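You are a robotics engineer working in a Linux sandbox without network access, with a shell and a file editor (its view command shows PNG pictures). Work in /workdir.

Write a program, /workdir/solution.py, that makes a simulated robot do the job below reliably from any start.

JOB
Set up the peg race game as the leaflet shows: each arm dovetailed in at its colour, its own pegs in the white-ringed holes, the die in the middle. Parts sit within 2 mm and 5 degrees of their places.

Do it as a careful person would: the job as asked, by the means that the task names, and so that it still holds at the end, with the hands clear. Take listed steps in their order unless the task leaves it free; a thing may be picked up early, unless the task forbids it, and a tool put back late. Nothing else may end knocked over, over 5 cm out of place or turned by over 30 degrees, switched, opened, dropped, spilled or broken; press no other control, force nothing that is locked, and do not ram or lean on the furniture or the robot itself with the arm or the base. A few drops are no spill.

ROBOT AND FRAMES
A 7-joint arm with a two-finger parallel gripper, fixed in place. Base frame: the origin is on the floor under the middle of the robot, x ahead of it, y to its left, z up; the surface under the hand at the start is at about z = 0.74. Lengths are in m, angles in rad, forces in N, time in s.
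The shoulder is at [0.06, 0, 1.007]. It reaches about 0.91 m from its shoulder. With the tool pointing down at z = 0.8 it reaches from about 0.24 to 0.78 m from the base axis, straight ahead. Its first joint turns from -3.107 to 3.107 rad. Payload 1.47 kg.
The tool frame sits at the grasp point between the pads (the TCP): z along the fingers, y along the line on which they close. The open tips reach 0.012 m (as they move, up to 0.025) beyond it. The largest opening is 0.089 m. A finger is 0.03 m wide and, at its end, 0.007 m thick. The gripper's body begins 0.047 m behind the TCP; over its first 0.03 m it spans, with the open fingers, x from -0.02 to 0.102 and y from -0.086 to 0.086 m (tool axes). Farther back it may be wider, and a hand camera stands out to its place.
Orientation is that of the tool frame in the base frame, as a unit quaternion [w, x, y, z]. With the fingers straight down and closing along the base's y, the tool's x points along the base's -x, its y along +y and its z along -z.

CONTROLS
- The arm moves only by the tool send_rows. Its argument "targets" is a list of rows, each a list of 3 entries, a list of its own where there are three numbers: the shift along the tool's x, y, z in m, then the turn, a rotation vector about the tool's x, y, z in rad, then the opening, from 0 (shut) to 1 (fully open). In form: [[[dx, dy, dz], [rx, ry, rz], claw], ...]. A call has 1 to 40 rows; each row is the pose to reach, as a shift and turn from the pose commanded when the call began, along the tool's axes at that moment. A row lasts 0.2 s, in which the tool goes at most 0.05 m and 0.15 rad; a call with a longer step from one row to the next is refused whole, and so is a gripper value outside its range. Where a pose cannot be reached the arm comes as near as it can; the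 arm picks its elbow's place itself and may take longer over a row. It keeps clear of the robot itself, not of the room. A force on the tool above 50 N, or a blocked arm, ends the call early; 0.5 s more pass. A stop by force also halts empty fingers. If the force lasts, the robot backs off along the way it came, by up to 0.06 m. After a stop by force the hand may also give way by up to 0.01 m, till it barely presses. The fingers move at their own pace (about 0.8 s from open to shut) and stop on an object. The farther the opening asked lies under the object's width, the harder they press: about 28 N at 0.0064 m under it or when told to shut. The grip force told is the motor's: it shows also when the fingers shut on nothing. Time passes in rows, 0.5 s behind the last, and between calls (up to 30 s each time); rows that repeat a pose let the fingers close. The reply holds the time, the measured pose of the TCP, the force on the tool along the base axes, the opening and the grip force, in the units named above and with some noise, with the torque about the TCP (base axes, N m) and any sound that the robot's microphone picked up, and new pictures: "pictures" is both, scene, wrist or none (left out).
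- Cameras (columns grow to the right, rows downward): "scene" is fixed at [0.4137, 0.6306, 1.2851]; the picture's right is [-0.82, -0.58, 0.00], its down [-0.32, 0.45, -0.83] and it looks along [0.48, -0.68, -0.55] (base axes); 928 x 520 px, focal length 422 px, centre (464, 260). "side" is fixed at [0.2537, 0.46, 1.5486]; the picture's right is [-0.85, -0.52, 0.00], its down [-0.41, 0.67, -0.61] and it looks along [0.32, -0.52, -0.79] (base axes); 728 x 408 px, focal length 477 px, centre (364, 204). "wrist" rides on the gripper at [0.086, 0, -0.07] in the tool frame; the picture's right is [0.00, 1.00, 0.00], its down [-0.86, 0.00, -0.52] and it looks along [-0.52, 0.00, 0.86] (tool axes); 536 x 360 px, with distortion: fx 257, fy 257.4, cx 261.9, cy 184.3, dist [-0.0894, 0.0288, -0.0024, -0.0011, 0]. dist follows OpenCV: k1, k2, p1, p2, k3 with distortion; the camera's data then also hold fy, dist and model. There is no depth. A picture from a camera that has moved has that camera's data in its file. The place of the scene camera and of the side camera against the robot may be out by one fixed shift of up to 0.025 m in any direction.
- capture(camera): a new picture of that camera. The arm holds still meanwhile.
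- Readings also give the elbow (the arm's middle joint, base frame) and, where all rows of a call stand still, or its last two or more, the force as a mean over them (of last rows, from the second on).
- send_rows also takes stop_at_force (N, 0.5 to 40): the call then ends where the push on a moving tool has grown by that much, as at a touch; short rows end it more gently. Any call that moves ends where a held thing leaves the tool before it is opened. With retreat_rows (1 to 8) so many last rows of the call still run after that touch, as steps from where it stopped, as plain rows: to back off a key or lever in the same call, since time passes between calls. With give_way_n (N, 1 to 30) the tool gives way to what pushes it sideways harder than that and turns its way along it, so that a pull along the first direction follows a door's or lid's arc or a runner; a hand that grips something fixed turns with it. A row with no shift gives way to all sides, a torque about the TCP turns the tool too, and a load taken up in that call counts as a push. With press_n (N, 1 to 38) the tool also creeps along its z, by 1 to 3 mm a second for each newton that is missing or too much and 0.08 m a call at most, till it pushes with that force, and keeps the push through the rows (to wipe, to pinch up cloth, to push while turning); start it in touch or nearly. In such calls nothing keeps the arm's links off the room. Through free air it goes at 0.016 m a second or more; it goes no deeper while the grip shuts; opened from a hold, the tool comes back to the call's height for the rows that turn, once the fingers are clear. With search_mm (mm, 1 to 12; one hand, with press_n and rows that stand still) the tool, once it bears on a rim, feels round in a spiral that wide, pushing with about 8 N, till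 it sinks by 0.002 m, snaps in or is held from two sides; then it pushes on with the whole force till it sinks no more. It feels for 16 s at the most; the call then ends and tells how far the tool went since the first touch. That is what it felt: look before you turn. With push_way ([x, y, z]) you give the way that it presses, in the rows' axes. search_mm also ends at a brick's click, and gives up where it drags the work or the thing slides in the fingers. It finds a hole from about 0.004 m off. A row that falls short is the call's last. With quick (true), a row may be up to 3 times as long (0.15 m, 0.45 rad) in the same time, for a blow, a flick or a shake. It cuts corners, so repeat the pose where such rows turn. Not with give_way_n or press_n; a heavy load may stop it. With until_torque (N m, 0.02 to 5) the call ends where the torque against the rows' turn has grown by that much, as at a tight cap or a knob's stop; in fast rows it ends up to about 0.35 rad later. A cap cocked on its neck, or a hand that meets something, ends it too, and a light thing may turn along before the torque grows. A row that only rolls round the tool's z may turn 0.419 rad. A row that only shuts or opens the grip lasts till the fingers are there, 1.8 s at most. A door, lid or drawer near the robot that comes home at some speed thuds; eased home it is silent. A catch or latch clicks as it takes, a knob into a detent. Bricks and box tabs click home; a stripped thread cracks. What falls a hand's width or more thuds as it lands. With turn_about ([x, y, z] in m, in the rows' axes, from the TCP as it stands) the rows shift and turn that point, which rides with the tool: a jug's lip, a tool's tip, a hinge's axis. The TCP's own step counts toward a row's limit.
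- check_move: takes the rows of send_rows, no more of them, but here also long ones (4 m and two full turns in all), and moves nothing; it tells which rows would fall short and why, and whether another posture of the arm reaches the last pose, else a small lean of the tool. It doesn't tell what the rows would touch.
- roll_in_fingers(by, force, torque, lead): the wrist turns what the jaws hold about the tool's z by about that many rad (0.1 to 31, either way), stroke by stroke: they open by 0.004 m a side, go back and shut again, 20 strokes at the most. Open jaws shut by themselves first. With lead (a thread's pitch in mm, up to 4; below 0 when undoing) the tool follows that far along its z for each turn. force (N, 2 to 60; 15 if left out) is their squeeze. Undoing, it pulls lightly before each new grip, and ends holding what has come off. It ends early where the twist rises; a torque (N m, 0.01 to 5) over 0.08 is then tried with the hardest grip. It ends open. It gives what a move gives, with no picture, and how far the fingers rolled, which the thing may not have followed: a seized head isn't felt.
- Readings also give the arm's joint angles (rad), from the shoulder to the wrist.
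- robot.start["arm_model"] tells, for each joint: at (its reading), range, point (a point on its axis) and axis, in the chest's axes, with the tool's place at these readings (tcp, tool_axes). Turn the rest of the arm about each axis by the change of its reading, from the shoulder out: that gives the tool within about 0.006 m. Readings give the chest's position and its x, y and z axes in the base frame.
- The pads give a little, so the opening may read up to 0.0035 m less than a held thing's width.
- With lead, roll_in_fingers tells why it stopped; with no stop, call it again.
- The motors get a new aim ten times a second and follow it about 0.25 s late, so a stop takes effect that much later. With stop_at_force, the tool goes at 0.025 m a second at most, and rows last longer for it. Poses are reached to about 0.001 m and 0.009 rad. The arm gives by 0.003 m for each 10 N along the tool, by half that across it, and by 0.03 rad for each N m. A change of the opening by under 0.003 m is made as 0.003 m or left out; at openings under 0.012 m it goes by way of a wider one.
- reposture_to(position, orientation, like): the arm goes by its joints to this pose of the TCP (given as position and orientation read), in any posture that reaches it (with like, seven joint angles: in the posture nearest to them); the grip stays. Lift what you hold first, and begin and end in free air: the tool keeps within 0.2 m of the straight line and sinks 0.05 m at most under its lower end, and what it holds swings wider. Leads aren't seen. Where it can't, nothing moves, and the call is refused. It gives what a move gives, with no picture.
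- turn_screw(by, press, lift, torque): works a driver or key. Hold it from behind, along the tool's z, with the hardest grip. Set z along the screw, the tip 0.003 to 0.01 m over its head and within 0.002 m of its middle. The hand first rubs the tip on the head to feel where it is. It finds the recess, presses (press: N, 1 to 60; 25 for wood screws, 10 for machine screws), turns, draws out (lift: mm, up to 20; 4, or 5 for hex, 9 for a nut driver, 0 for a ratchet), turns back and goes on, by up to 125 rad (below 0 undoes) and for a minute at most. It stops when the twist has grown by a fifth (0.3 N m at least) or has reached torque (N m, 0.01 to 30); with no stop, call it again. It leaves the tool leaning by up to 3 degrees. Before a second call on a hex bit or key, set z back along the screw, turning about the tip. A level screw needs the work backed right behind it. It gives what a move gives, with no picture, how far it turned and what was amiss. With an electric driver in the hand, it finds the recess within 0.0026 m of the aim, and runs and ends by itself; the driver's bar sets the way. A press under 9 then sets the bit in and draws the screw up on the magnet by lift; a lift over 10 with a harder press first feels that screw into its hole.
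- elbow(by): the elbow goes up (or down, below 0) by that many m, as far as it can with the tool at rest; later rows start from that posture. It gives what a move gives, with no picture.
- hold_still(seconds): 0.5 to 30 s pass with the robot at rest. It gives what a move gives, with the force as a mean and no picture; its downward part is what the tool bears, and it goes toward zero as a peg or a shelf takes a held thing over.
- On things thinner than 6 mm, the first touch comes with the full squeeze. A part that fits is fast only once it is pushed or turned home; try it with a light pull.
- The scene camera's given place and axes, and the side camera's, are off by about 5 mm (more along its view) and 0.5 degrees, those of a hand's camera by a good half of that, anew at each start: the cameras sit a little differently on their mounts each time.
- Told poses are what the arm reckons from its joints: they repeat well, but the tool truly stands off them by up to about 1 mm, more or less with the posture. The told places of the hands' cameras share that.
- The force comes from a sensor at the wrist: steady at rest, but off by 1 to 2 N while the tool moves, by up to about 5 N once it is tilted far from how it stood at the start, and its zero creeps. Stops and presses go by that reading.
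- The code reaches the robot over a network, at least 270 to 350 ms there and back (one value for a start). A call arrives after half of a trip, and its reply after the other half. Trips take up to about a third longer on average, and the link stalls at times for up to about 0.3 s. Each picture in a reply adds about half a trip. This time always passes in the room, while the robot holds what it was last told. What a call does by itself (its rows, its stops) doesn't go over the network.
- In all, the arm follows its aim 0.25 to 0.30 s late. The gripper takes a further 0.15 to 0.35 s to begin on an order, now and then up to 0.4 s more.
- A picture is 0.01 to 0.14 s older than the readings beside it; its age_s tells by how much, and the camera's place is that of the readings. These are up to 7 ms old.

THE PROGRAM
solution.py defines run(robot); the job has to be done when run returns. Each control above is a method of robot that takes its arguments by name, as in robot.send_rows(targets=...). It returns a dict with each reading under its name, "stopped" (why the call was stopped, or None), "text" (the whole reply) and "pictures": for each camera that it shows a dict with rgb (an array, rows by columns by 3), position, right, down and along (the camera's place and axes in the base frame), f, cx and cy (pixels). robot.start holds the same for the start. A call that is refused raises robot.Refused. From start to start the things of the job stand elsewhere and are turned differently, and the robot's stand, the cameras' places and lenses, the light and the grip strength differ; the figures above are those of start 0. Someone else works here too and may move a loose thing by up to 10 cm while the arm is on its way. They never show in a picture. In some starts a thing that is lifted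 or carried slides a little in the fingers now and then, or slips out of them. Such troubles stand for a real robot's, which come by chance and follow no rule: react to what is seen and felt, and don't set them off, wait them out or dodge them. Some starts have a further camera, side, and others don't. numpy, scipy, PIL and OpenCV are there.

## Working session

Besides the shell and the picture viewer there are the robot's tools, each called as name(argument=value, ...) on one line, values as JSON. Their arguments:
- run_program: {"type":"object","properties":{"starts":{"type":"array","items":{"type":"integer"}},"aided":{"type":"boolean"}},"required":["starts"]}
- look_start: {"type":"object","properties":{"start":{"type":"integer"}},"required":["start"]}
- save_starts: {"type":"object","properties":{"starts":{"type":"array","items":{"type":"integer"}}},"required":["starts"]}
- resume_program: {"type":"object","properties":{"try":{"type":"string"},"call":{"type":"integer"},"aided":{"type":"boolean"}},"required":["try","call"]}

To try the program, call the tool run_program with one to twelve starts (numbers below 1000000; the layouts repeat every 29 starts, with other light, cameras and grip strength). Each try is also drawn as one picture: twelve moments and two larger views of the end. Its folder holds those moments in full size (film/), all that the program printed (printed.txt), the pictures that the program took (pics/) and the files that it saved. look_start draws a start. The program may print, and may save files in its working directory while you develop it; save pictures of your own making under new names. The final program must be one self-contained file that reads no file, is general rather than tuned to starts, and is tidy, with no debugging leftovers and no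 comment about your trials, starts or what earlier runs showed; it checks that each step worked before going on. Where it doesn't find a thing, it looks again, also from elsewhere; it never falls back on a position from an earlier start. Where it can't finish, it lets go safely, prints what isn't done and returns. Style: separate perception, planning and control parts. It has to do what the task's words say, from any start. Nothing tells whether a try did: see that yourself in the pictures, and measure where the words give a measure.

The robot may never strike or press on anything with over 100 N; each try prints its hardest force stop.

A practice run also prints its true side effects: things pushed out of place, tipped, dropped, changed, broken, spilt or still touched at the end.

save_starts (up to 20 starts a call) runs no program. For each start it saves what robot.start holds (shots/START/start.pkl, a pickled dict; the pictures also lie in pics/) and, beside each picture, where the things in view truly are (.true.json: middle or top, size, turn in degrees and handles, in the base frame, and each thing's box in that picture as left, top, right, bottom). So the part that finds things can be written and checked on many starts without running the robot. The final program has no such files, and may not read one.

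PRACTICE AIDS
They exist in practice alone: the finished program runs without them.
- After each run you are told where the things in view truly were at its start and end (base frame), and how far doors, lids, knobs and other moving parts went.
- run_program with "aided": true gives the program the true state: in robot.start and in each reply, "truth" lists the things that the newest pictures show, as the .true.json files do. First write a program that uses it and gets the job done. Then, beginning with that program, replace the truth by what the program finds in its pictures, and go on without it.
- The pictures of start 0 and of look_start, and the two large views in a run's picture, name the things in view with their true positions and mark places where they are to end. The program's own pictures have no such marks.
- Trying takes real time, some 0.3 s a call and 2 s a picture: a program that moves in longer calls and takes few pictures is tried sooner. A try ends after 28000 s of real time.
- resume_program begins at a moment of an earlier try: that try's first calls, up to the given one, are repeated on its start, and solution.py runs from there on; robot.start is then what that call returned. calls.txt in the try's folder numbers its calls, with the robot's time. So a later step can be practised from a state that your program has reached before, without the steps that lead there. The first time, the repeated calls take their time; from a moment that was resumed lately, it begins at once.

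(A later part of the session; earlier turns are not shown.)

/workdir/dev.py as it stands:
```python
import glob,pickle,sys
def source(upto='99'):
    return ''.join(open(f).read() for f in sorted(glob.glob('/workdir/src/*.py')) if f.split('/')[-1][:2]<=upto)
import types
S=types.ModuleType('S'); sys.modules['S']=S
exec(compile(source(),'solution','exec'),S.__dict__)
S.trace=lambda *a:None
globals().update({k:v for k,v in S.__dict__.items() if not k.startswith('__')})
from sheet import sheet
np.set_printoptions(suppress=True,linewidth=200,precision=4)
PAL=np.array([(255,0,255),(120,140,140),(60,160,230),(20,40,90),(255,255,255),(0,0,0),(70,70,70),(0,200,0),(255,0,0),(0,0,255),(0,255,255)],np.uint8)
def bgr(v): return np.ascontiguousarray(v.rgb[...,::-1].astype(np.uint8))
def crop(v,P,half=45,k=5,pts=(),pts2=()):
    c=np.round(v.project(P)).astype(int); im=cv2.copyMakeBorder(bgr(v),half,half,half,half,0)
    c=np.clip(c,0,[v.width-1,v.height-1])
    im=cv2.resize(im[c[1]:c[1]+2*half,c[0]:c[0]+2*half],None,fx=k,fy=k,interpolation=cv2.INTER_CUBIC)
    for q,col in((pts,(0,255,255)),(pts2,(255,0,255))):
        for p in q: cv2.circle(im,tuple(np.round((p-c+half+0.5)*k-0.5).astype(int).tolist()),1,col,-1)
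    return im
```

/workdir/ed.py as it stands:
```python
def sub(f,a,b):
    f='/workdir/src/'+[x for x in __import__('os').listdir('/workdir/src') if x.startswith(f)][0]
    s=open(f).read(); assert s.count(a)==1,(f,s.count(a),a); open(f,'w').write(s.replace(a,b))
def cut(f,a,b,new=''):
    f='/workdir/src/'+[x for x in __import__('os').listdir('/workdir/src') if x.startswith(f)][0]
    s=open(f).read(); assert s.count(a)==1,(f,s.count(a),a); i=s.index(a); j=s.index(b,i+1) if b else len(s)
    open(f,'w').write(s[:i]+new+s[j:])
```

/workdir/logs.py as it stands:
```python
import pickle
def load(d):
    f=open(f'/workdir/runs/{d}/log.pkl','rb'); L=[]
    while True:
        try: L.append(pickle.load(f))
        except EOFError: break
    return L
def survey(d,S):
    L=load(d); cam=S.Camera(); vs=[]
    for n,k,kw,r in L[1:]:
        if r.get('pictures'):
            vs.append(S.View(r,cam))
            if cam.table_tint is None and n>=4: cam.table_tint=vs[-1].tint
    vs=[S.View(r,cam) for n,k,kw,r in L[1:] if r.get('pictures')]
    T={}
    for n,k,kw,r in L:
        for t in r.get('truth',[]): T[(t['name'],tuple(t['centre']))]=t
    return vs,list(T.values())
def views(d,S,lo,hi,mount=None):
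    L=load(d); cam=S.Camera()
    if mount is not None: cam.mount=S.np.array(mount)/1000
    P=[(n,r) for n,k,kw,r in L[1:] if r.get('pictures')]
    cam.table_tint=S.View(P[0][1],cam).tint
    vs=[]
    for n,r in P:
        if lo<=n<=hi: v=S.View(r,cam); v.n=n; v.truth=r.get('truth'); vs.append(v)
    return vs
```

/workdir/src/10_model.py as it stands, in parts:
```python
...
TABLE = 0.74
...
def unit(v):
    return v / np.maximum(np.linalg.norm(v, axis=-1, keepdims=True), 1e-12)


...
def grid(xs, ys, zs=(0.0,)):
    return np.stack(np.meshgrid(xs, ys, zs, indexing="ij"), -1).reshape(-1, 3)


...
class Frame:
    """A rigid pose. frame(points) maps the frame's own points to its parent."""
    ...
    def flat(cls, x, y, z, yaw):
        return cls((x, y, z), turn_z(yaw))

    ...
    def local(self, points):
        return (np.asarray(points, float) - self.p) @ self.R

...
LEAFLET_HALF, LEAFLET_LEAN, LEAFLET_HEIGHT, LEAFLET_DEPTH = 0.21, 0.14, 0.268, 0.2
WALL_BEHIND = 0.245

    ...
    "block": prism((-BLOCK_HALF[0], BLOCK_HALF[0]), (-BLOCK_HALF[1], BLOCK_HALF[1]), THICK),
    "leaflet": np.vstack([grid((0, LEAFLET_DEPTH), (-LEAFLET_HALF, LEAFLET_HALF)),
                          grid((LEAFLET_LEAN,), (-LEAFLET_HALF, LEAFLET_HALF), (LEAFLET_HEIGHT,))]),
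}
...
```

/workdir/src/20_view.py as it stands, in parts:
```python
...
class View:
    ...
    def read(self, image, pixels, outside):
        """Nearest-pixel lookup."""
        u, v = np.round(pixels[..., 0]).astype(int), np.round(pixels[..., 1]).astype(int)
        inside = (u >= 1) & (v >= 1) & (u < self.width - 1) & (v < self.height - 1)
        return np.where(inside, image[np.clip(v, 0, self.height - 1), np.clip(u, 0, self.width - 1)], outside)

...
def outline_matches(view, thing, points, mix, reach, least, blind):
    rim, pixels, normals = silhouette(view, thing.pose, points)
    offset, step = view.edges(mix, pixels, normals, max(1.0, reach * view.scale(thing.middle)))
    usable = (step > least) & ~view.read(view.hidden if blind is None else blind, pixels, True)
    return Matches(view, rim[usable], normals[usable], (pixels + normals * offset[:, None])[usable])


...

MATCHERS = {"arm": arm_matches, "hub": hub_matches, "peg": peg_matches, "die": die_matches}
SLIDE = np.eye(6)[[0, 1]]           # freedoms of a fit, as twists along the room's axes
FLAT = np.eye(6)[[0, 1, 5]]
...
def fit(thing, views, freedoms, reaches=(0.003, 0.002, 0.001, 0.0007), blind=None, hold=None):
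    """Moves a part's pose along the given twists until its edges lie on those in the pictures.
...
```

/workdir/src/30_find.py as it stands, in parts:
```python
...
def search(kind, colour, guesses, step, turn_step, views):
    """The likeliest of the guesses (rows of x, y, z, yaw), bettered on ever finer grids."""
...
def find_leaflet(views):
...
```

View /workdir/v/a.png

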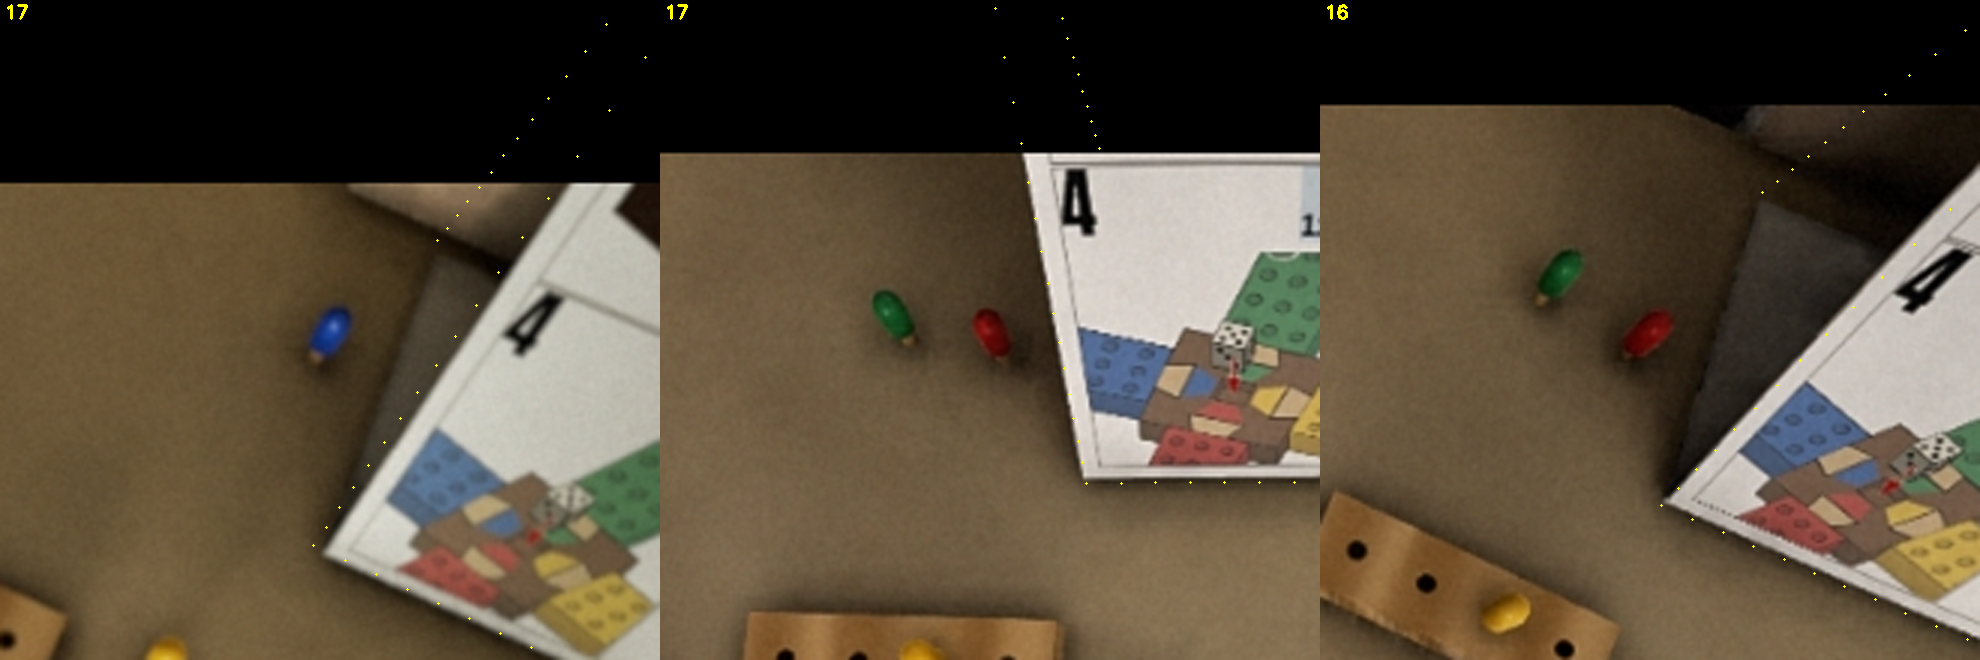

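```bash
cd /workdir && cat > e4.py <<'E'
from ed import *
sub('10','''    "leaflet": np.vstack([grid((0, LEAFLET_DEPTH), (-LEAFLET_HALF, LEAFLET_HALF)),
                          grid((LEAFLET_LEAN,), (-LEAFLET_HALF, LEAFLET_HALF), (LEAFLET_HEIGHT,))]),''',
'''    "leaflet": np.vstack([LEAFLET_FACE, grid((LEAFLET_DEPTH,), (-LEAFLET_HALF, LEAFLET_HALF))]),''')
sub('10','''WALL_BEHIND = 0.245''','''LEAFLET_FACE = np.array([[0, -LEAFLET_HALF, 0], [0, LEAFLET_HALF, 0], [LEAFLET_LEAN, LEAFLET_HALF, LEAFLET_HEIGHT],
                         [LEAFLET_LEAN, -LEAFLET_HALF, LEAFLET_HEIGHT]])
LEAFLET_FRONT = unit(np.array([-LEAFLET_HEIGHT, 0, LEAFLET_LEAN]))
WALL_BEHIND = 0.245''')
sub('20','''MATCHERS = {"arm": arm_matches, "hub": hub_matches, "peg": peg_matches, "die": die_matches}''',
'''def leaflet_matches(view, thing, reach, blind=None):
    return outline_matches(view, thing, LEAFLET_FACE, (-0.3, 0, 1), reach, 0.12, blind)


MATCHERS = {"arm": arm_matches, "hub": hub_matches, "peg": peg_matches, "die": die_matches, "leaflet": leaflet_matches}''')
E
python e4.py && cat > t_leaf.py <<'E'
from t_plan import *
import re
ims=[];lab=[]
for d in sys.argv[1:]:
    log=open(f'runs/{d}/log.txt').read()
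    m=re.search(r'(\d+) mount \[(.*)\]',log); hi=int(m.group(1))
    vs=views(d,S,0,hi,list(map(float,m.group(2).split()))); vs[0].camera.calibrated=True
    L=find_leaflet(vs)
    T=[t for n,k,kw,r in load(d) for t in r.get('truth',[]) if 'game leaflet' in t['name']]
    near=[v for v in vs if np.linalg.norm(v.pose.p-L.middle)<0.45]
    r=fit(L,near,FLAT,(0.012,0.008,0.005,0.003))
    tr=Frame.flat(*T[0]['centre'][:2],TABLE,np.radians(T[0]['yaw']+90))@Frame((-0.0965,0,0)) if T else L.pose
    print(d,bool(T),len(near),r.count,'%.2f'%r.share,'coarse',tr.local(L.pose.p)[:2]*1000,'%.1f'%np.degrees(L.pose.yaw-tr.yaw),'fit',tr.local(r.pose.p)[:2]*1000,'%.1f'%np.degrees(r.pose.yaw-tr.yaw),flush=True)
E
ls -d runs/01[45]_start* | grep -v start41| sed 's/runs.//' | xargs -n8 -P2 python t_leaf.py
```

```text
015_start64 True 1 41 0.85 coarse [-1.043  -6.6905] 0.3 fit [ 4.0128 -0.0845] 0.1
014_start0 True 6 77 0.69 coarse [0.8046 1.5197] -0.9 fit [3.3169 0.5662] -0.3
015_start65 True 6 70 0.91 coarse [ 1.737  -0.4384] 1.8 fit [3.9623 0.2516] 0.4
014_start34 True 3 70 0.88 coarse [-0.2593  3.7675] 0.1 fit [ 3.5732 -0.588 ] 0.5
015_start67 True 5 43 0.84 coarse [-2.3957 -6.3071] 0.2 fit [ 5.3889 -0.9551] 0.3
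014_start37 True 3 75 0.88 coarse [-3.5561  0.8302] -0.1 fit [2.4346 0.7863] -0.1
015_start68 True 6 78 0.69 coarse [1.768  0.3759] 0.0 fit [ 3.5771 -1.4111] 0.3
015_start59 True 4 40 0.83 coarse [-0.2234  6.0288] -1.4 fit [3.3031 0.299 ] -0.2
015_start69 True 6 78 0.82 coarse [-0.7466 -2.4699] 0.5 fit [2.7544 0.4087] -0.2
015_start60 True 5 70 0.93 coarse [-0.5704  0.5239] -0.5 fit [4.2756 0.6775] -0.3
015_start61 True 4 17 0.85 coarse [  0.2971 -65.8696] 0.1 fit [  3.6691 -71.3983] 0.2
015_start71 True 6 70 0.90 coarse [-1.0749  0.1968] -0.0 fit [ 3.8011 -1.1763] 0.0
015_start62 True 3 72 0.86 coarse [-0.4963  2.4496] -0.5 fit [3.1633 0.7809] 0.1
015_start72 True 6 81 0.93 coarse [-1.7799  3.3517] -0.2 fit [ 2.707  -0.1423] -0.2
015_start63 True 4 70 0.90 coarse [-2.2565 -0.1318] 0.7 fit [ 3.7301 -0.4534] 0.3
```

```bash
cd /workdir && wc -l src/*.py && cat src/10_model.py src/20_view.py
```

```text
   295 src/10_model.py
   349 src/20_view.py
   293 src/30_find.py
   212 src/35_scene.py
   107 src/37_close.py
   295 src/40_plan.py
   144 src/50_control.py
   421 src/60_task.py
  2116 total
"""Sets up the peg race game: hub, four dovetailed arms, eight pegs and the die.

The file has five parts: models (shapes of the parts and of the hand), perception
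(hand camera -> poses), planning (where to build, how to grip), control (arm
motion) and the task (the leaflet's steps, each one checked before the next).
"""
from collections import Counter
from contextlib import suppress
from dataclasses import dataclass, replace
from functools import cached_property, lru_cache, partial

import cv2
import numpy as np
from scipy.optimize import least_squares
from scipy.spatial.transform import Rotation

# =============================================================================
# Models
# =============================================================================

TABLE = 0.74
THICK = 0.018                       # of hub, arms and peg blocks
TOP = TABLE + THICK
UP = np.array([0.0, 0.0, 1.0])
COLOURS = ("green", "blue", "red", "yellow")    # anticlockwise round the hub


def wrap(angle):
    return (angle + np.pi) % (2 * np.pi) - np.pi


def unit(v):
    return v / np.maximum(np.linalg.norm(v, axis=-1, keepdims=True), 1e-12)


def turn(rotvec):
    return Rotation.from_rotvec(rotvec).as_matrix()


def turn_z(angle):
    c, s = np.cos(angle), np.sin(angle)
    return np.array([[c, -s, 0.0], [s, c, 0.0], [0.0, 0.0, 1.0]])


def heading(v):
    return float(np.arctan2(v[1], v[0]))


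def toward(angle):
    return np.array([np.cos(angle), np.sin(angle), 0.0])


def grid(xs, ys, zs=(0.0,)):
    return np.stack(np.meshgrid(xs, ys, zs, indexing="ij"), -1).reshape(-1, 3)


def span(low, high, step):
    return np.linspace(low, high, int(np.ceil(abs(high - low) / step - 1e-9)) + 1)


def circle(radius, count, centre=(0.0, 0.0, 0.0)):
    angles = np.arange(count) * 2 * np.pi / count
    return np.c_[radius * np.cos(angles), radius * np.sin(angles), 0 * angles] + centre


def outline(corners, step):
    """Points along a closed polygon."""
    corners = np.asarray(corners, float)
    sides = zip(corners, np.roll(corners, -1, 0))
    return np.vstack([np.linspace(a, b, max(1, round(np.linalg.norm(b - a) / step)), endpoint=False)
                      for a, b in sides])


class Frame:
    """A rigid pose. frame(points) maps the frame's own points to its parent."""

    def __init__(self, p=(0.0, 0.0, 0.0), R=np.eye(3)):
        self.p, self.R = np.array(p, float), np.array(R, float)

    @classmethod
    def flat(cls, x, y, z, yaw):
        return cls((x, y, z), turn_z(yaw))

    def __call__(self, points):
        return np.asarray(points, float) @ self.R.T + self.p

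    def __matmul__(self, other):
        return Frame(self(other.p), self.R @ other.R)

    def local(self, points):
        return (np.asarray(points, float) - self.p) @ self.R

    @property
    def inverse(self):
        return Frame(-self.p @ self.R, self.R.T)

    @property
    def yaw(self):
        return heading(self.R[:, 0])

    @property
    def tilt(self):
        return float(np.arccos(np.clip(self.R[2, 2], -1, 1)))

    def moved(self, twist):
        """Shifted, and turned about its own origin, along the parent's axes."""
        return Frame(self.p + twist[:3], turn(twist[3:]) @ self.R)

    def gap(self, other):
        """Distance and angle to another pose."""
        return (float(np.linalg.norm(self.p - other.p)),
                float(Rotation.from_matrix(self.R.T @ other.R).magnitude()))


# Hub: origin in the middle of its top, x toward the green socket.
HUB_HALF = 0.045
SOCKET_NECK = 0.0115                # half width at the mouth
MARK_NEAR, MARK_FAR, MARK_FLARE = 0.0126, 0.0284, 0.553
POCKET_HALF = 0.0103

# Arm: origin on its top where the dovetail begins, x toward the ringed end.
ARM_LENGTH, ARM_HALF = 0.088, 0.026
TAIL = np.array([[0, 0.011, 0], [-0.016, 0.016, 0], [-0.016, -0.016, 0], [0, -0.011, 0]])
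HOLES = grid(0.013 + 0.021 * np.arange(4), (-0.0165, 0.0, 0.0165))
RINGED = (9, 11)
HOLE_RADIUS, RING_RADIUS = 0.004, 0.0092
JOINT_GAP = 0.0002

# Peg: origin at the end of its stem, z toward the head. Rows are height, radius.
PEG_LENGTH, STEM_LENGTH, STEM_RADIUS, HEAD_RADIUS = 0.038, 0.013, 0.0038, 0.0075
HEAD_PROFILE = np.array([[0.013, 0.0070], [0.021, 0.0072], [0.030, 0.0073], [0.033, 0.0067],
                         [0.0355, 0.0052], [0.0372, 0.0030], [0.038, 0.0005]])
HEAD_MIDDLE = np.array([0.0, 0.0, 0.026])
LYING_PITCH = np.radians(93)         # the head tapers, so a lying peg holds its stem up a little

DIE_HALF = 0.0095                   # origin in the middle of its top
POCKET_DEPTH = 0.008
BLOCK_HALF = (0.075, 0.0225)        # origin in the middle of its top
BLOCK_HOLES = grid((-0.054, -0.018, 0.018, 0.054), (0.0,))

# Leaflet: origin in the middle of its foot, x toward the wall behind it.
LEAFLET_HALF, LEAFLET_LEAN, LEAFLET_HEIGHT, LEAFLET_DEPTH = 0.21, 0.14, 0.268, 0.2
LEAFLET_FACE = np.array([[0, -LEAFLET_HALF, 0], [0, LEAFLET_HALF, 0], [LEAFLET_LEAN, LEAFLET_HALF, LEAFLET_HEIGHT],
                         [LEAFLET_LEAN, -LEAFLET_HALF, LEAFLET_HEIGHT]])
LEAFLET_FRONT = unit(np.array([-LEAFLET_HEIGHT, 0, LEAFLET_LEAN]))
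WALL_BEHIND = 0.245


def ringed_place(index):
    """Place of a peg in its arm's frame."""
    return Frame(HOLES[index] - STEM_LENGTH * UP)


def socket(colour):
    """Place of an arm in the hub's frame."""
    angle = COLOURS.index(colour) * np.pi / 2
    return Frame(toward(angle) * (HUB_HALF + JOINT_GAP), turn_z(angle))


def prism(xs, ys, height):
    return grid(xs, ys, (0.0, -height))


HEAD_POINTS = np.vstack([circle(r, 32, (0, 0, h)) for h, r in HEAD_PROFILE])
STEM_POINTS = np.vstack([circle(STEM_RADIUS, 24, (0, 0, h)) for h in (0.0, STEM_LENGTH)])
HULLS = {
    "hub": prism((-HUB_HALF, HUB_HALF), (-HUB_HALF, HUB_HALF), THICK),
    "arm": np.vstack([prism((0, ARM_LENGTH), (-ARM_HALF, ARM_HALF), THICK), TAIL, TAIL - THICK * UP]),
    "peg": np.vstack([HEAD_POINTS[::4], STEM_POINTS[::3]]),
    "die": prism((-DIE_HALF, DIE_HALF), (-DIE_HALF, DIE_HALF), 2 * DIE_HALF),
    "block": prism((-BLOCK_HALF[0], BLOCK_HALF[0]), (-BLOCK_HALF[1], BLOCK_HALF[1]), THICK),
    "leaflet": np.vstack([LEAFLET_FACE, grid((LEAFLET_DEPTH,), (-LEAFLET_HALF, LEAFLET_HALF))]),
}


@dataclass(eq=False)
class Thing:
    kind: str
    pose: Frame
    colour: str = None
    score: float = 0.0              # how well the pictures bear it out
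    home: bool = False              # in its place in the game

    @property
    def name(self):
        return f"{self.colour} {self.kind}" if self.colour else self.kind

    @property
    def hull(self):
        return self.pose(HULLS[self.kind])

    @property
    def middle(self):
        if self.kind == "peg":
            return self.pose(HEAD_MIDDLE)
        return self.pose((ARM_LENGTH / 2, 0, 0)) if self.kind == "arm" else self.pose.p

    @property
    def lying(self):
        return self.kind == "peg" and self.pose.tilt > 0.7


def lying_peg(head, direction, floor=TABLE):
    """Pose of a peg on its side, from its head's middle and the heading from stem to head."""
    R = turn_z(direction) @ turn((0, LYING_PITCH, 0))
    return Frame(np.array([head[0], head[1], floor + HEAD_RADIUS - 0.0002]) - R @ HEAD_MIDDLE, R)


# The hand, in the tool frame.
FULL_OPEN = 0.0887
FINGER_HALF = 0.015
CAMERA_AT = np.array([0.0863, 0.0, -0.0703])


def finger_tip(opening):
    """How far the finger tips reach beyond the TCP: they swing on a four-bar linkage."""
    return float(np.sqrt(0.0547 ** 2 - (opening / 2 - 0.0093) ** 2) - 0.030)


def finger_boxes(opening):
    """Rows of low and high corners: tip, shank, knuckle and links of either finger."""
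    tip, y = finger_tip(opening), opening / 2
    right = np.array([
        [[-FINGER_HALF, y, tip - 0.023], [FINGER_HALF, y + 0.007, tip]],
        [[-FINGER_HALF, y, tip - 0.045], [FINGER_HALF, y + 0.014, tip - 0.023]],
        [[-0.016, y + 0.002, tip - 0.060], [0.016, y + 0.024, tip - 0.045]],
        [[-0.018, 0.008, tip - 0.075], [0.018, y + 0.036, tip - 0.058]]])
    left = right.copy()
    left[:, :, 1] = -right[:, ::-1, 1]
    return np.concatenate([right, left])


def body_boxes(opening):
    """Gripper body with its linkage, camera with its bracket, and the last wrist link."""
    wide = 0.064 + 0.25 * opening
    return np.array([
        [[-0.020, -wide, -0.100], [0.020, wide, -0.047]],
        [[0.020, -0.030, -0.110], [0.102, 0.030, -0.047]],
        [[0.020, -0.030, -0.160], [0.112, 0.030, -0.065]],
        [[-0.040, -0.056, -0.160], [0.040, 0.056, -0.077]],
        [[-0.048, -0.048, -0.300], [0.048, 0.048, -0.160]]])


def box_corners(box):
    return grid(box[:, 0], box[:, 1], box[:, 2])


@dataclass(frozen=True, eq=False)
class Stance:
    """A pose of the tool with the fingers closing on a level line.

    side is the heading of the camera's side of the hand. It is not wrapped, so that it
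    also tells how the wrist is wound. lean tips the fingers toward that heading.
    """
    p: np.ndarray
    side: float
    lean: float = 0.0

    @classmethod
    def near(cls, frame, side=None):
        """The stance nearest to a pose, wound like the given side, or else as little as may be."""
        side = heading(frame.p) if side is None else side
        return cls(frame.p, side + wrap(heading(frame.R[:, 1]) + np.pi / 2 - side),
                   float(np.arctan2(frame.R[2, 0], -frame.R[2, 2])))

    @property
    def winding(self):
        return self.side - heading(self.p)

    @cached_property
    def R(self):
        return turn_z(self.side) @ turn((0, -self.lean, 0)) @ np.diag([1.0, -1.0, -1.0])

    @property
    def frame(self):
        return Frame(self.p, self.R)

    def shifted(self, by):
        return replace(self, p=self.p + by)

    def raised(self, by):
        return self.shifted(by * UP)

    def at_height(self, z):
        return self.raised(z - self.p[2])

    def blend(self, other, share):
        return Stance(self.p + share * (other.p - self.p), self.side + share * (other.side - self.side),
                      self.lean + share * (other.lean - self.lean))


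def stance_with(point, in_tool, side, lean):
    """The stance that puts a point of the tool frame on a point of the room, wrist unwound."""
    p = point - Stance(point, side, lean).R @ np.asarray(in_tool, float)
    return Stance(p, heading(p) + wrap(side - heading(p)), lean)


# =============================================================================
# Perception: one picture
# =============================================================================

OTHER, BARE, WOOD, BROWN, WHITE, DARK, HIDDEN = range(7)
LABEL = {colour: HIDDEN + 1 + k for k, colour in enumerate(COLOURS)}
# Mixes of table-relative R, G, B that are high on a paint and near zero on greys and on the table.
PAINT = {"green": (-1, 1, 0), "blue": (-0.5, -0.5, 1), "red": (1, -1, 0), "yellow": (0, 1, -1)}
BRIGHTEST = {"green": (0, 1, 0), "blue": (0, 0, 1), "red": (1, 0, 0), "yellow": (0.5, 0.5, 0)}
DIMMEST = {"green": (1, 0, 0), "blue": (1, 0, 0), "red": (0, 1, 0), "yellow": (0, 0, 1)}


def disc(radius):
    return cv2.getStructuringElement(cv2.MORPH_ELLIPSE, (2 * radius + 1, 2 * radius + 1))


def blobs(mask, least):
    """Area, middle and pixel mask of each connected patch."""
    count, index, stats, middles = cv2.connectedComponentsWithStats(mask.astype(np.uint8), connectivity=4)
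    return [(stats[k, 4], middles[k], index == k) for k in range(1, count) if stats[k, 4] >= least]


class Camera:
    """What is learnt about the hand camera during a run."""

    def __init__(self):
        self.mount = np.zeros(6)    # true against told pose, in the camera's own axes
        self.calibrated = False
        self.table_tint = None


class View:
    """A picture of the hand camera with its geometry and a label for each pixel."""

    def __init__(self, reply, camera):
        picture = reply["pictures"]["wrist"]
        self.camera = camera
        self.rgb = np.asarray(picture["rgb"], np.float32)
        self.height, self.width = self.rgb.shape[:2]
        self.focal = np.array([picture["f"], picture.get("fy", picture["f"])])
        self.centre = np.array([picture["cx"], picture["cy"]])
        self.distortion = np.array(picture.get("dist", np.zeros(5)), float)
        self.opening = reply["opening"]
        axes = Rotation.from_matrix(np.c_[picture["right"], picture["down"], picture["along"]]).as_matrix()
        w, x, y, z = reply["orientation"]
        self.tool = Frame(reply["position"], Rotation.from_quat([x, y, z, w]).as_matrix())
        self.told = Frame(self.tool(CAMERA_AT), axes)
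        self.pose = self.mounted(camera.mount)
        boxes = [*finger_boxes(self.opening), body_boxes(self.opening)[0]]
        self.hidden = self.cover([self.tool(box_corners(box)) for box in boxes], 4)
        self.screen = None
        self._label()

    def mounted(self, mount):
        return self.told @ Frame(mount[:3], turn(mount[3:]))

    def project(self, points, pose=None):
        """Pixels of points of the room; those far outside the lens's field end up off the picture."""
        q = (pose or self.pose).local(points)
        depth = np.maximum(q[..., 2], 0.5 * np.hypot(q[..., 0], q[..., 1]) + 1e-9)
        x, y = q[..., 0] / depth, q[..., 1] / depth
        k1, k2, p1, p2, k3 = self.distortion
        r2 = x * x + y * y
        gain = 1 + r2 * (k1 + r2 * (k2 + r2 * k3))
        return np.stack([x * gain + 2 * p1 * x * y + p2 * (r2 + 2 * x * x),
                         y * gain + p1 * (r2 + 2 * y * y) + 2 * p2 * x * y], -1) * self.focal + self.centre

    def ray(self, pixels):
        pixels = np.asarray(pixels, float)
        matrix = np.array([[self.focal[0], 0, self.centre[0]], [0, self.focal[1], self.centre[1]], [0, 0, 1]])
        flat = cv2.undistortPointsIter(pixels.reshape(-1, 1, 2), matrix, self.distortion, None, None,
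                                       (cv2.TERM_CRITERIA_COUNT, 20, 0)).reshape(-1, 2)
        return unit(np.c_[flat, np.ones(len(flat))] @ self.pose.R.T).reshape(pixels.shape[:-1] + (3,))

    def on_plane(self, pixels, z):
        ray = self.ray(pixels)
        return self.pose.p + ray * ((z - self.pose.p[2]) / np.minimum(ray[..., 2], -1e-3))[..., None]

    def scale(self, point):
        """Pixels per metre at a point."""
        return self.focal[0] / max(self.pose.local(point)[2], 0.03)

    def cover(self, hulls, margin=0):
        """Mask of the pixels that convex bodies take up."""
        mask = np.zeros((self.height, self.width), np.uint8)
        for hull in hulls:
            edges = np.vstack([hull, (hull + np.roll(hull, 1, 0)) / 2])
            front = edges[self.pose.local(edges)[:, 2] > 0.005]
            if len(front) >= 3:
                cv2.fillConvexPoly(mask, cv2.convexHull(np.round(self.project(front)).astype(np.int32)), 1)
        return (cv2.dilate(mask, disc(margin)) if margin else mask).astype(bool)

    def read(self, image, pixels, outside):
        """Nearest-pixel lookup."""
        u, v = np.round(pixels[..., 0]).astype(int), np.round(pixels[..., 1]).astype(int)
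        inside = (u >= 1) & (v >= 1) & (u < self.width - 1) & (v < self.height - 1)
        return np.where(inside, image[np.clip(v, 0, self.height - 1), np.clip(u, 0, self.width - 1)], outside)

    def hide(self, hull):
        """Leaves out the pixels of something that is in the way."""
        self.hidden = self.hidden | self.cover([hull], 3)
        self.labels = np.where(self.hidden, HIDDEN, self.labels).astype(np.uint8)

    def screen_by(self, leaflet):
        """From now on, what lies behind the leaflet's face counts as hidden."""
        self.screen = leaflet and (self.cover([leaflet.hull], 2), leaflet.pose)

    def labels_at(self, points):
        pixels = self.project(points)
        labels = self.read(self.labels, pixels, HIDDEN)
        if self.screen:
            mask, pose = self.screen
            behind = pose.local(points) @ (1, 0, -LEAFLET_LEAN / LEAFLET_HEIGHT) > 0
            labels = np.where(behind & self.read(mask, pixels, False), HIDDEN, labels)
        return labels

    def sees(self, points):
        return float(np.mean(self.labels_at(points) != HIDDEN))

    def share(self, points, *labels):
        """Of the points in sight, the share that has one of the labels; and the share in sight."""
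        found = self.labels_at(points)
        seen = found != HIDDEN
        return float(np.isin(found, labels).sum() / max(seen.sum(), 1)), float(seen.mean())

    def _table_colour(self, tint, light):
        """The commonest tint among the brighter pixels, near the one seen before."""
        usable = ~self.hidden & (light > np.log(35))
        tint, light = tint[usable][::5], light[usable][::5]
        known = self.camera.table_tint
        guess, reach = (np.array([0.13, -0.29]), 0.2) if known is None else (known, 0.08)
        for width in (reach, 0.08, 0.05, 0.04, 0.04):
            near = np.linalg.norm(tint - guess, axis=1) < width
            if near.sum() < 100:
                return guess, np.median(light)
            guess = np.median(tint[near], 0)
        return guess, np.median(light[near])

    def _label(self):
        soft = np.log(cv2.GaussianBlur(self.rgb, (0, 0), 0.7) + 6)
        tint = soft[..., (0, 2)] - soft[..., 1:2]
        light = np.log(np.exp(soft).mean(-1))
        self.tint, level = self._table_colour(tint, light)
        u, v = (tint - self.tint).transpose(2, 0, 1)
        light = light - level
        table = np.exp([self.tint[0], 0, self.tint[1]])
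        self.relative = (self.rgb / (np.exp(level) * table / table.mean())).astype(np.float32)
        labels = np.full(light.shape, OTHER, np.uint8)
        labels[(u > 0.05) & (u < 0.4) & (v < -0.1) & (light > -0.9)] = WOOD
        labels[(u > 0.16) & (u < 0.6) & (v > -0.45) & (v < 0.12) & (light < -0.45)] = BROWN
        labels[(np.abs(u) < 0.09) & (np.abs(v) < 0.12) & (u - v < 0.15) & (light > -1.1)] = BARE
        labels[(v > 0.13) & (v < 0.5) & (u < 0.05) & (u > -0.3) & (light > -0.25)] = WHITE
        labels[light < -1.45] = DARK
        lit = light > -1.9
        labels[lit & (u < -0.35) & (v < 0.25)] = LABEL["green"]
        labels[lit & (v > 0.62) & (u < 0.1)] = LABEL["blue"]
        labels[lit & (u > 0.68) & (v > -0.45)] = LABEL["red"]
        labels[lit & (v < -0.52) & (u > -0.15) & (u < 0.45) & (light > -1.0)] = LABEL["yellow"]
        labels[self.hidden] = HIDDEN
        self.labels, self.light = labels, light

    def edges(self, mix, pixels, normals, reach):
        """Finds the steepest fall of a colour mix along each normal: its offset and its step."""
        offsets = np.linspace(-reach - 1, reach + 1, int(8 * (reach + 1)) + 1)
        spots = (pixels[:, None] + normals[:, None] * offsets[:, None]).astype(np.float32)
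        along = (normals[:, None, ::-1] * (0.6, -0.6)).astype(np.float32)
        image = self.relative @ np.asarray(mix, np.float32)
        profile = sum(cv2.remap(image, spots + k * along, None, cv2.INTER_CUBIC,
                                borderMode=cv2.BORDER_REPLICATE) for k in (-1, 0, 1)) / 3
        fall = np.clip(profile[:, :-4] - profile[:, 4:], 0, None)
        offsets = offsets[2:-2]
        peak = (fall * (1 - 0.25 * (offsets / offsets[-1]) ** 2)).argmax(1)
        step = fall[np.arange(len(fall)), peak]
        weight = np.clip(fall - 0.55 * step[:, None], 0, None) * (np.abs(offsets - offsets[peak, None]) < 2.2)
        return (weight * offsets).sum(1) / np.maximum(weight.sum(1), 1e-9), step


# =============================================================================
# Perception: fitting a part's edges to pictures
# =============================================================================

@dataclass
class Matches:
    """Model points, the picture's normals there, and the pixels at which their edges were found."""
    view: View
    points: np.ndarray
    normals: np.ndarray
    pixels: np.ndarray

    def errors(self, pose, camera_pose=None):
        return ((self.view.project(pose(self.points), camera_pose) - self.pixels) * self.normals).sum(1)


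def match_edges(view, pose, points, outward, mix, reach, least, blind=None):
    """Searches along the normals of model edges. Returns normals, pixels and which are usable."""
    pixels = view.project(pose(points))
    along = view.project(pose(points + 1e-4 * np.cross(UP, outward))) - pixels
    normals = unit(along[:, ::-1] * (1, -1))
    normals *= np.sign(((view.project(pose(points + 1e-4 * outward)) - pixels) * normals).sum(1))[:, None]
    offset, step = view.edges(mix, pixels, normals, reach)
    usable = (step > least) & ~view.read(view.hidden if blind is None else blind, pixels, True)
    return normals, pixels + normals * offset[:, None], usable


def gather(view, parts):
    points, normals, pixels = (np.vstack(column) for column in zip(*parts))
    return Matches(view, points, normals, pixels)


def arm_matches(view, thing, reach, blind=None):
    """Rims of the holes and of the white rings. A rim counts only if most of it shows."""
    ring = circle(1.0, 16)
    reach = max(1.0, min(reach, 0.0035) * view.scale(thing.middle))
    parts = []
    for ringed in (False, True):
        centres = HOLES[[k for k in range(len(HOLES)) if (k in RINGED) == ringed]]
        points = (centres[:, None] + ring * (RING_RADIUS if ringed else HOLE_RADIUS)).reshape(-1, 3)
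        mix = DIMMEST[thing.colour] if ringed else -np.array(BRIGHTEST[thing.colour])
        normals, pixels, usable = match_edges(view, thing.pose, points, np.tile(ring, (len(centres), 1)),
                                              mix, reach, 0.06, blind)
        usable = usable.reshape(len(centres), -1)
        usable = (usable & np.roll(usable, len(ring) // 2, 1) & (usable.mean(1, keepdims=True) > 0.7)).ravel()
        parts.append((points[usable], normals[usable], pixels[usable]))
    return gather(view, parts)


def hub_matches(view, thing, reach, blind=None):
    """The flanks and the inner edge of each colour mark."""
    radii = np.linspace(MARK_NEAR + 0.002, MARK_FAR - 0.003, 12)
    points = np.vstack([np.c_[radii, sign * MARK_FLARE * radii, 0 * radii] for sign in (1, -1)]
                       + [grid((MARK_NEAR,), np.linspace(-0.005, 0.005, 8))])
    outward = unit(np.repeat([[-MARK_FLARE, 1, 0], [-MARK_FLARE, -1, 0], [-1, 0, 0]], (12, 12, 8), 0))
    reach = max(1.0, reach * view.scale(thing.middle))
    parts = []
    for colour in COLOURS:
        R = socket(colour).R
        normals, pixels, usable = match_edges(view, thing.pose, points @ R.T, outward @ R.T,
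                                              PAINT[colour], reach, 0.05, blind)
        parts.append(((points @ R.T)[usable], normals[usable], pixels[usable]))
    return gather(view, parts)


def silhouette(view, pose, points, spacing=1.5):
    """Model points along the outline of a convex body, their pixels and the outward normals."""
    pixels = view.project(pose(points))
    order = cv2.convexHull(pixels.astype(np.float32), returnPoints=False).ravel()
    order = np.append(order, order[0])
    length = np.r_[0, np.cumsum(np.linalg.norm(np.diff(pixels[order], axis=0), axis=1))]
    stops = np.linspace(0, length[-1], int(np.clip(length[-1] / spacing, 16, 120)), endpoint=False)
    rim = np.stack([np.interp(stops, length, points[order, k]) for k in range(3)], 1)
    pixels = view.project(pose(rim))
    normals = unit((np.roll(pixels, -1, 0) - np.roll(pixels, 1, 0))[:, ::-1] * (1, -1))
    return rim, pixels, normals * np.sign(((pixels - pixels.mean(0)) * normals).sum(1))[:, None]


def outline_matches(view, thing, points, mix, reach, least, blind):
    rim, pixels, normals = silhouette(view, thing.pose, points)
    offset, step = view.edges(mix, pixels, normals, max(1.0, reach * view.scale(thing.middle)))
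    usable = (step > least) & ~view.read(view.hidden if blind is None else blind, pixels, True)
    return Matches(view, rim[usable], normals[usable], (pixels + normals * offset[:, None])[usable])


def peg_matches(view, thing, reach, blind=None):
    return outline_matches(view, thing, HEAD_POINTS, PAINT[thing.colour], reach, 0.04, blind)


def die_matches(view, thing, reach, blind=None):
    return outline_matches(view, thing, HULLS["die"], (-0.7, 0, 1), reach, 0.03, blind)


def leaflet_matches(view, thing, reach, blind=None):
    return outline_matches(view, thing, LEAFLET_FACE, (-0.3, 0, 1), reach, 0.12, blind)


MATCHERS = {"arm": arm_matches, "hub": hub_matches, "peg": peg_matches, "die": die_matches, "leaflet": leaflet_matches}
SLIDE = np.eye(6)[[0, 1]]           # freedoms of a fit, as twists along the room's axes
FLAT = np.eye(6)[[0, 1, 5]]
FREE = np.eye(6)


@dataclass
class Fit:
    pose: Frame
    count: int                      # edge points that agree with the pose
    share: float                    # their share among all that were found
    matches: list


def fit(thing, views, freedoms, reaches=(0.003, 0.002, 0.001, 0.0007), blind=None, hold=None):
    """Moves a part's pose along the given twists until its edges lie on those in the pictures.

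    hold gives the expected size of the move along each twist, for freedoms that barely show.
    Blur makes a bright patch look larger, so all outlines may also swell alike by a few pixels' tenths.
    """
    pose, pivot = thing.pose, thing.pose.local(thing.middle)
    total = np.zeros(len(freedoms) + 1)
    stiffness = np.diag(1 / np.square([*(np.full(len(freedoms), 0.05) if hold is None else hold), 1.5]))

    def moved(base, amounts):
        return Frame(base(pivot), base.R).moved(amounts @ freedoms) @ Frame(-pivot)

    def misfit(candidate):
        return np.concatenate([m.errors(candidate) for m in found]) + total[-1]

    for reach in reaches:
        found = [MATCHERS[thing.kind](view, replace(thing, pose=pose), reach, blind) for view in views]
        found = [m for m in found if len(m.points) >= 6]
        if not found:
            return Fit(pose, 0, 0.0, [])
        for _ in range(4):
            errors = misfit(pose)
            slopes = [(misfit(moved(pose, 1e-5 * e)) - errors) / 1e-5 for e in np.eye(len(freedoms))]
            slopes = np.stack(slopes + [np.ones(len(errors))], 1)
            weights = 1 / (1 + (errors / max(0.4, 1.5 * np.median(np.abs(errors)))) ** 2)
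            step = -np.linalg.solve(slopes.T @ (slopes * weights[:, None]) + stiffness,
                                    slopes.T @ (errors * weights) + stiffness @ total)
            pose, total = moved(pose, step[:-1]), total + step
    agree = np.abs(misfit(pose)) < 0.9
    return Fit(pose, int(agree.sum()), float(agree.mean()), found)


def calibrate(camera, things, views):
    """Finds how the camera truly sits on the hand, from parts seen flat on the table from several sides."""
    for reaches in ((0.004, 0.003, 0.002, 0.001), (0.001, 0.0007)):
        sightings = []
        for index, thing in enumerate(things):
            for view in views:
                near = np.linalg.norm(thing.middle - view.pose.p) < 0.5
                result = fit(thing, [view], FLAT, reaches) if near else None
                if result and result.count >= 50 and result.share > 0.8:
                    sightings.append((index, result.matches[0]))

        def unpack(x):
            return [thing.pose.moved(x[6 + 3 * k:9 + 3 * k] @ FLAT) for k, thing in enumerate(things)]

        def misfit(x):
            poses = unpack(x)
            errors = [m.errors(poses[k], m.view.mounted(x[:6])) for k, m in sightings]
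            return np.concatenate(errors + [x[:3] / 0.002, x[3:6] / 0.004, x[6:] / 0.05])

        start = np.r_[camera.mount, np.zeros(3 * len(things))]
        solved = least_squares(misfit, start, loss="soft_l1", f_scale=0.5, x_scale=1e-3, max_nfev=25).x
        camera.mount, camera.calibrated = solved[:6], True
        for thing, pose in zip(things, unpack(solved)):
            thing.pose = pose
        for view in views:
            view.pose = view.mounted(camera.mount)
```

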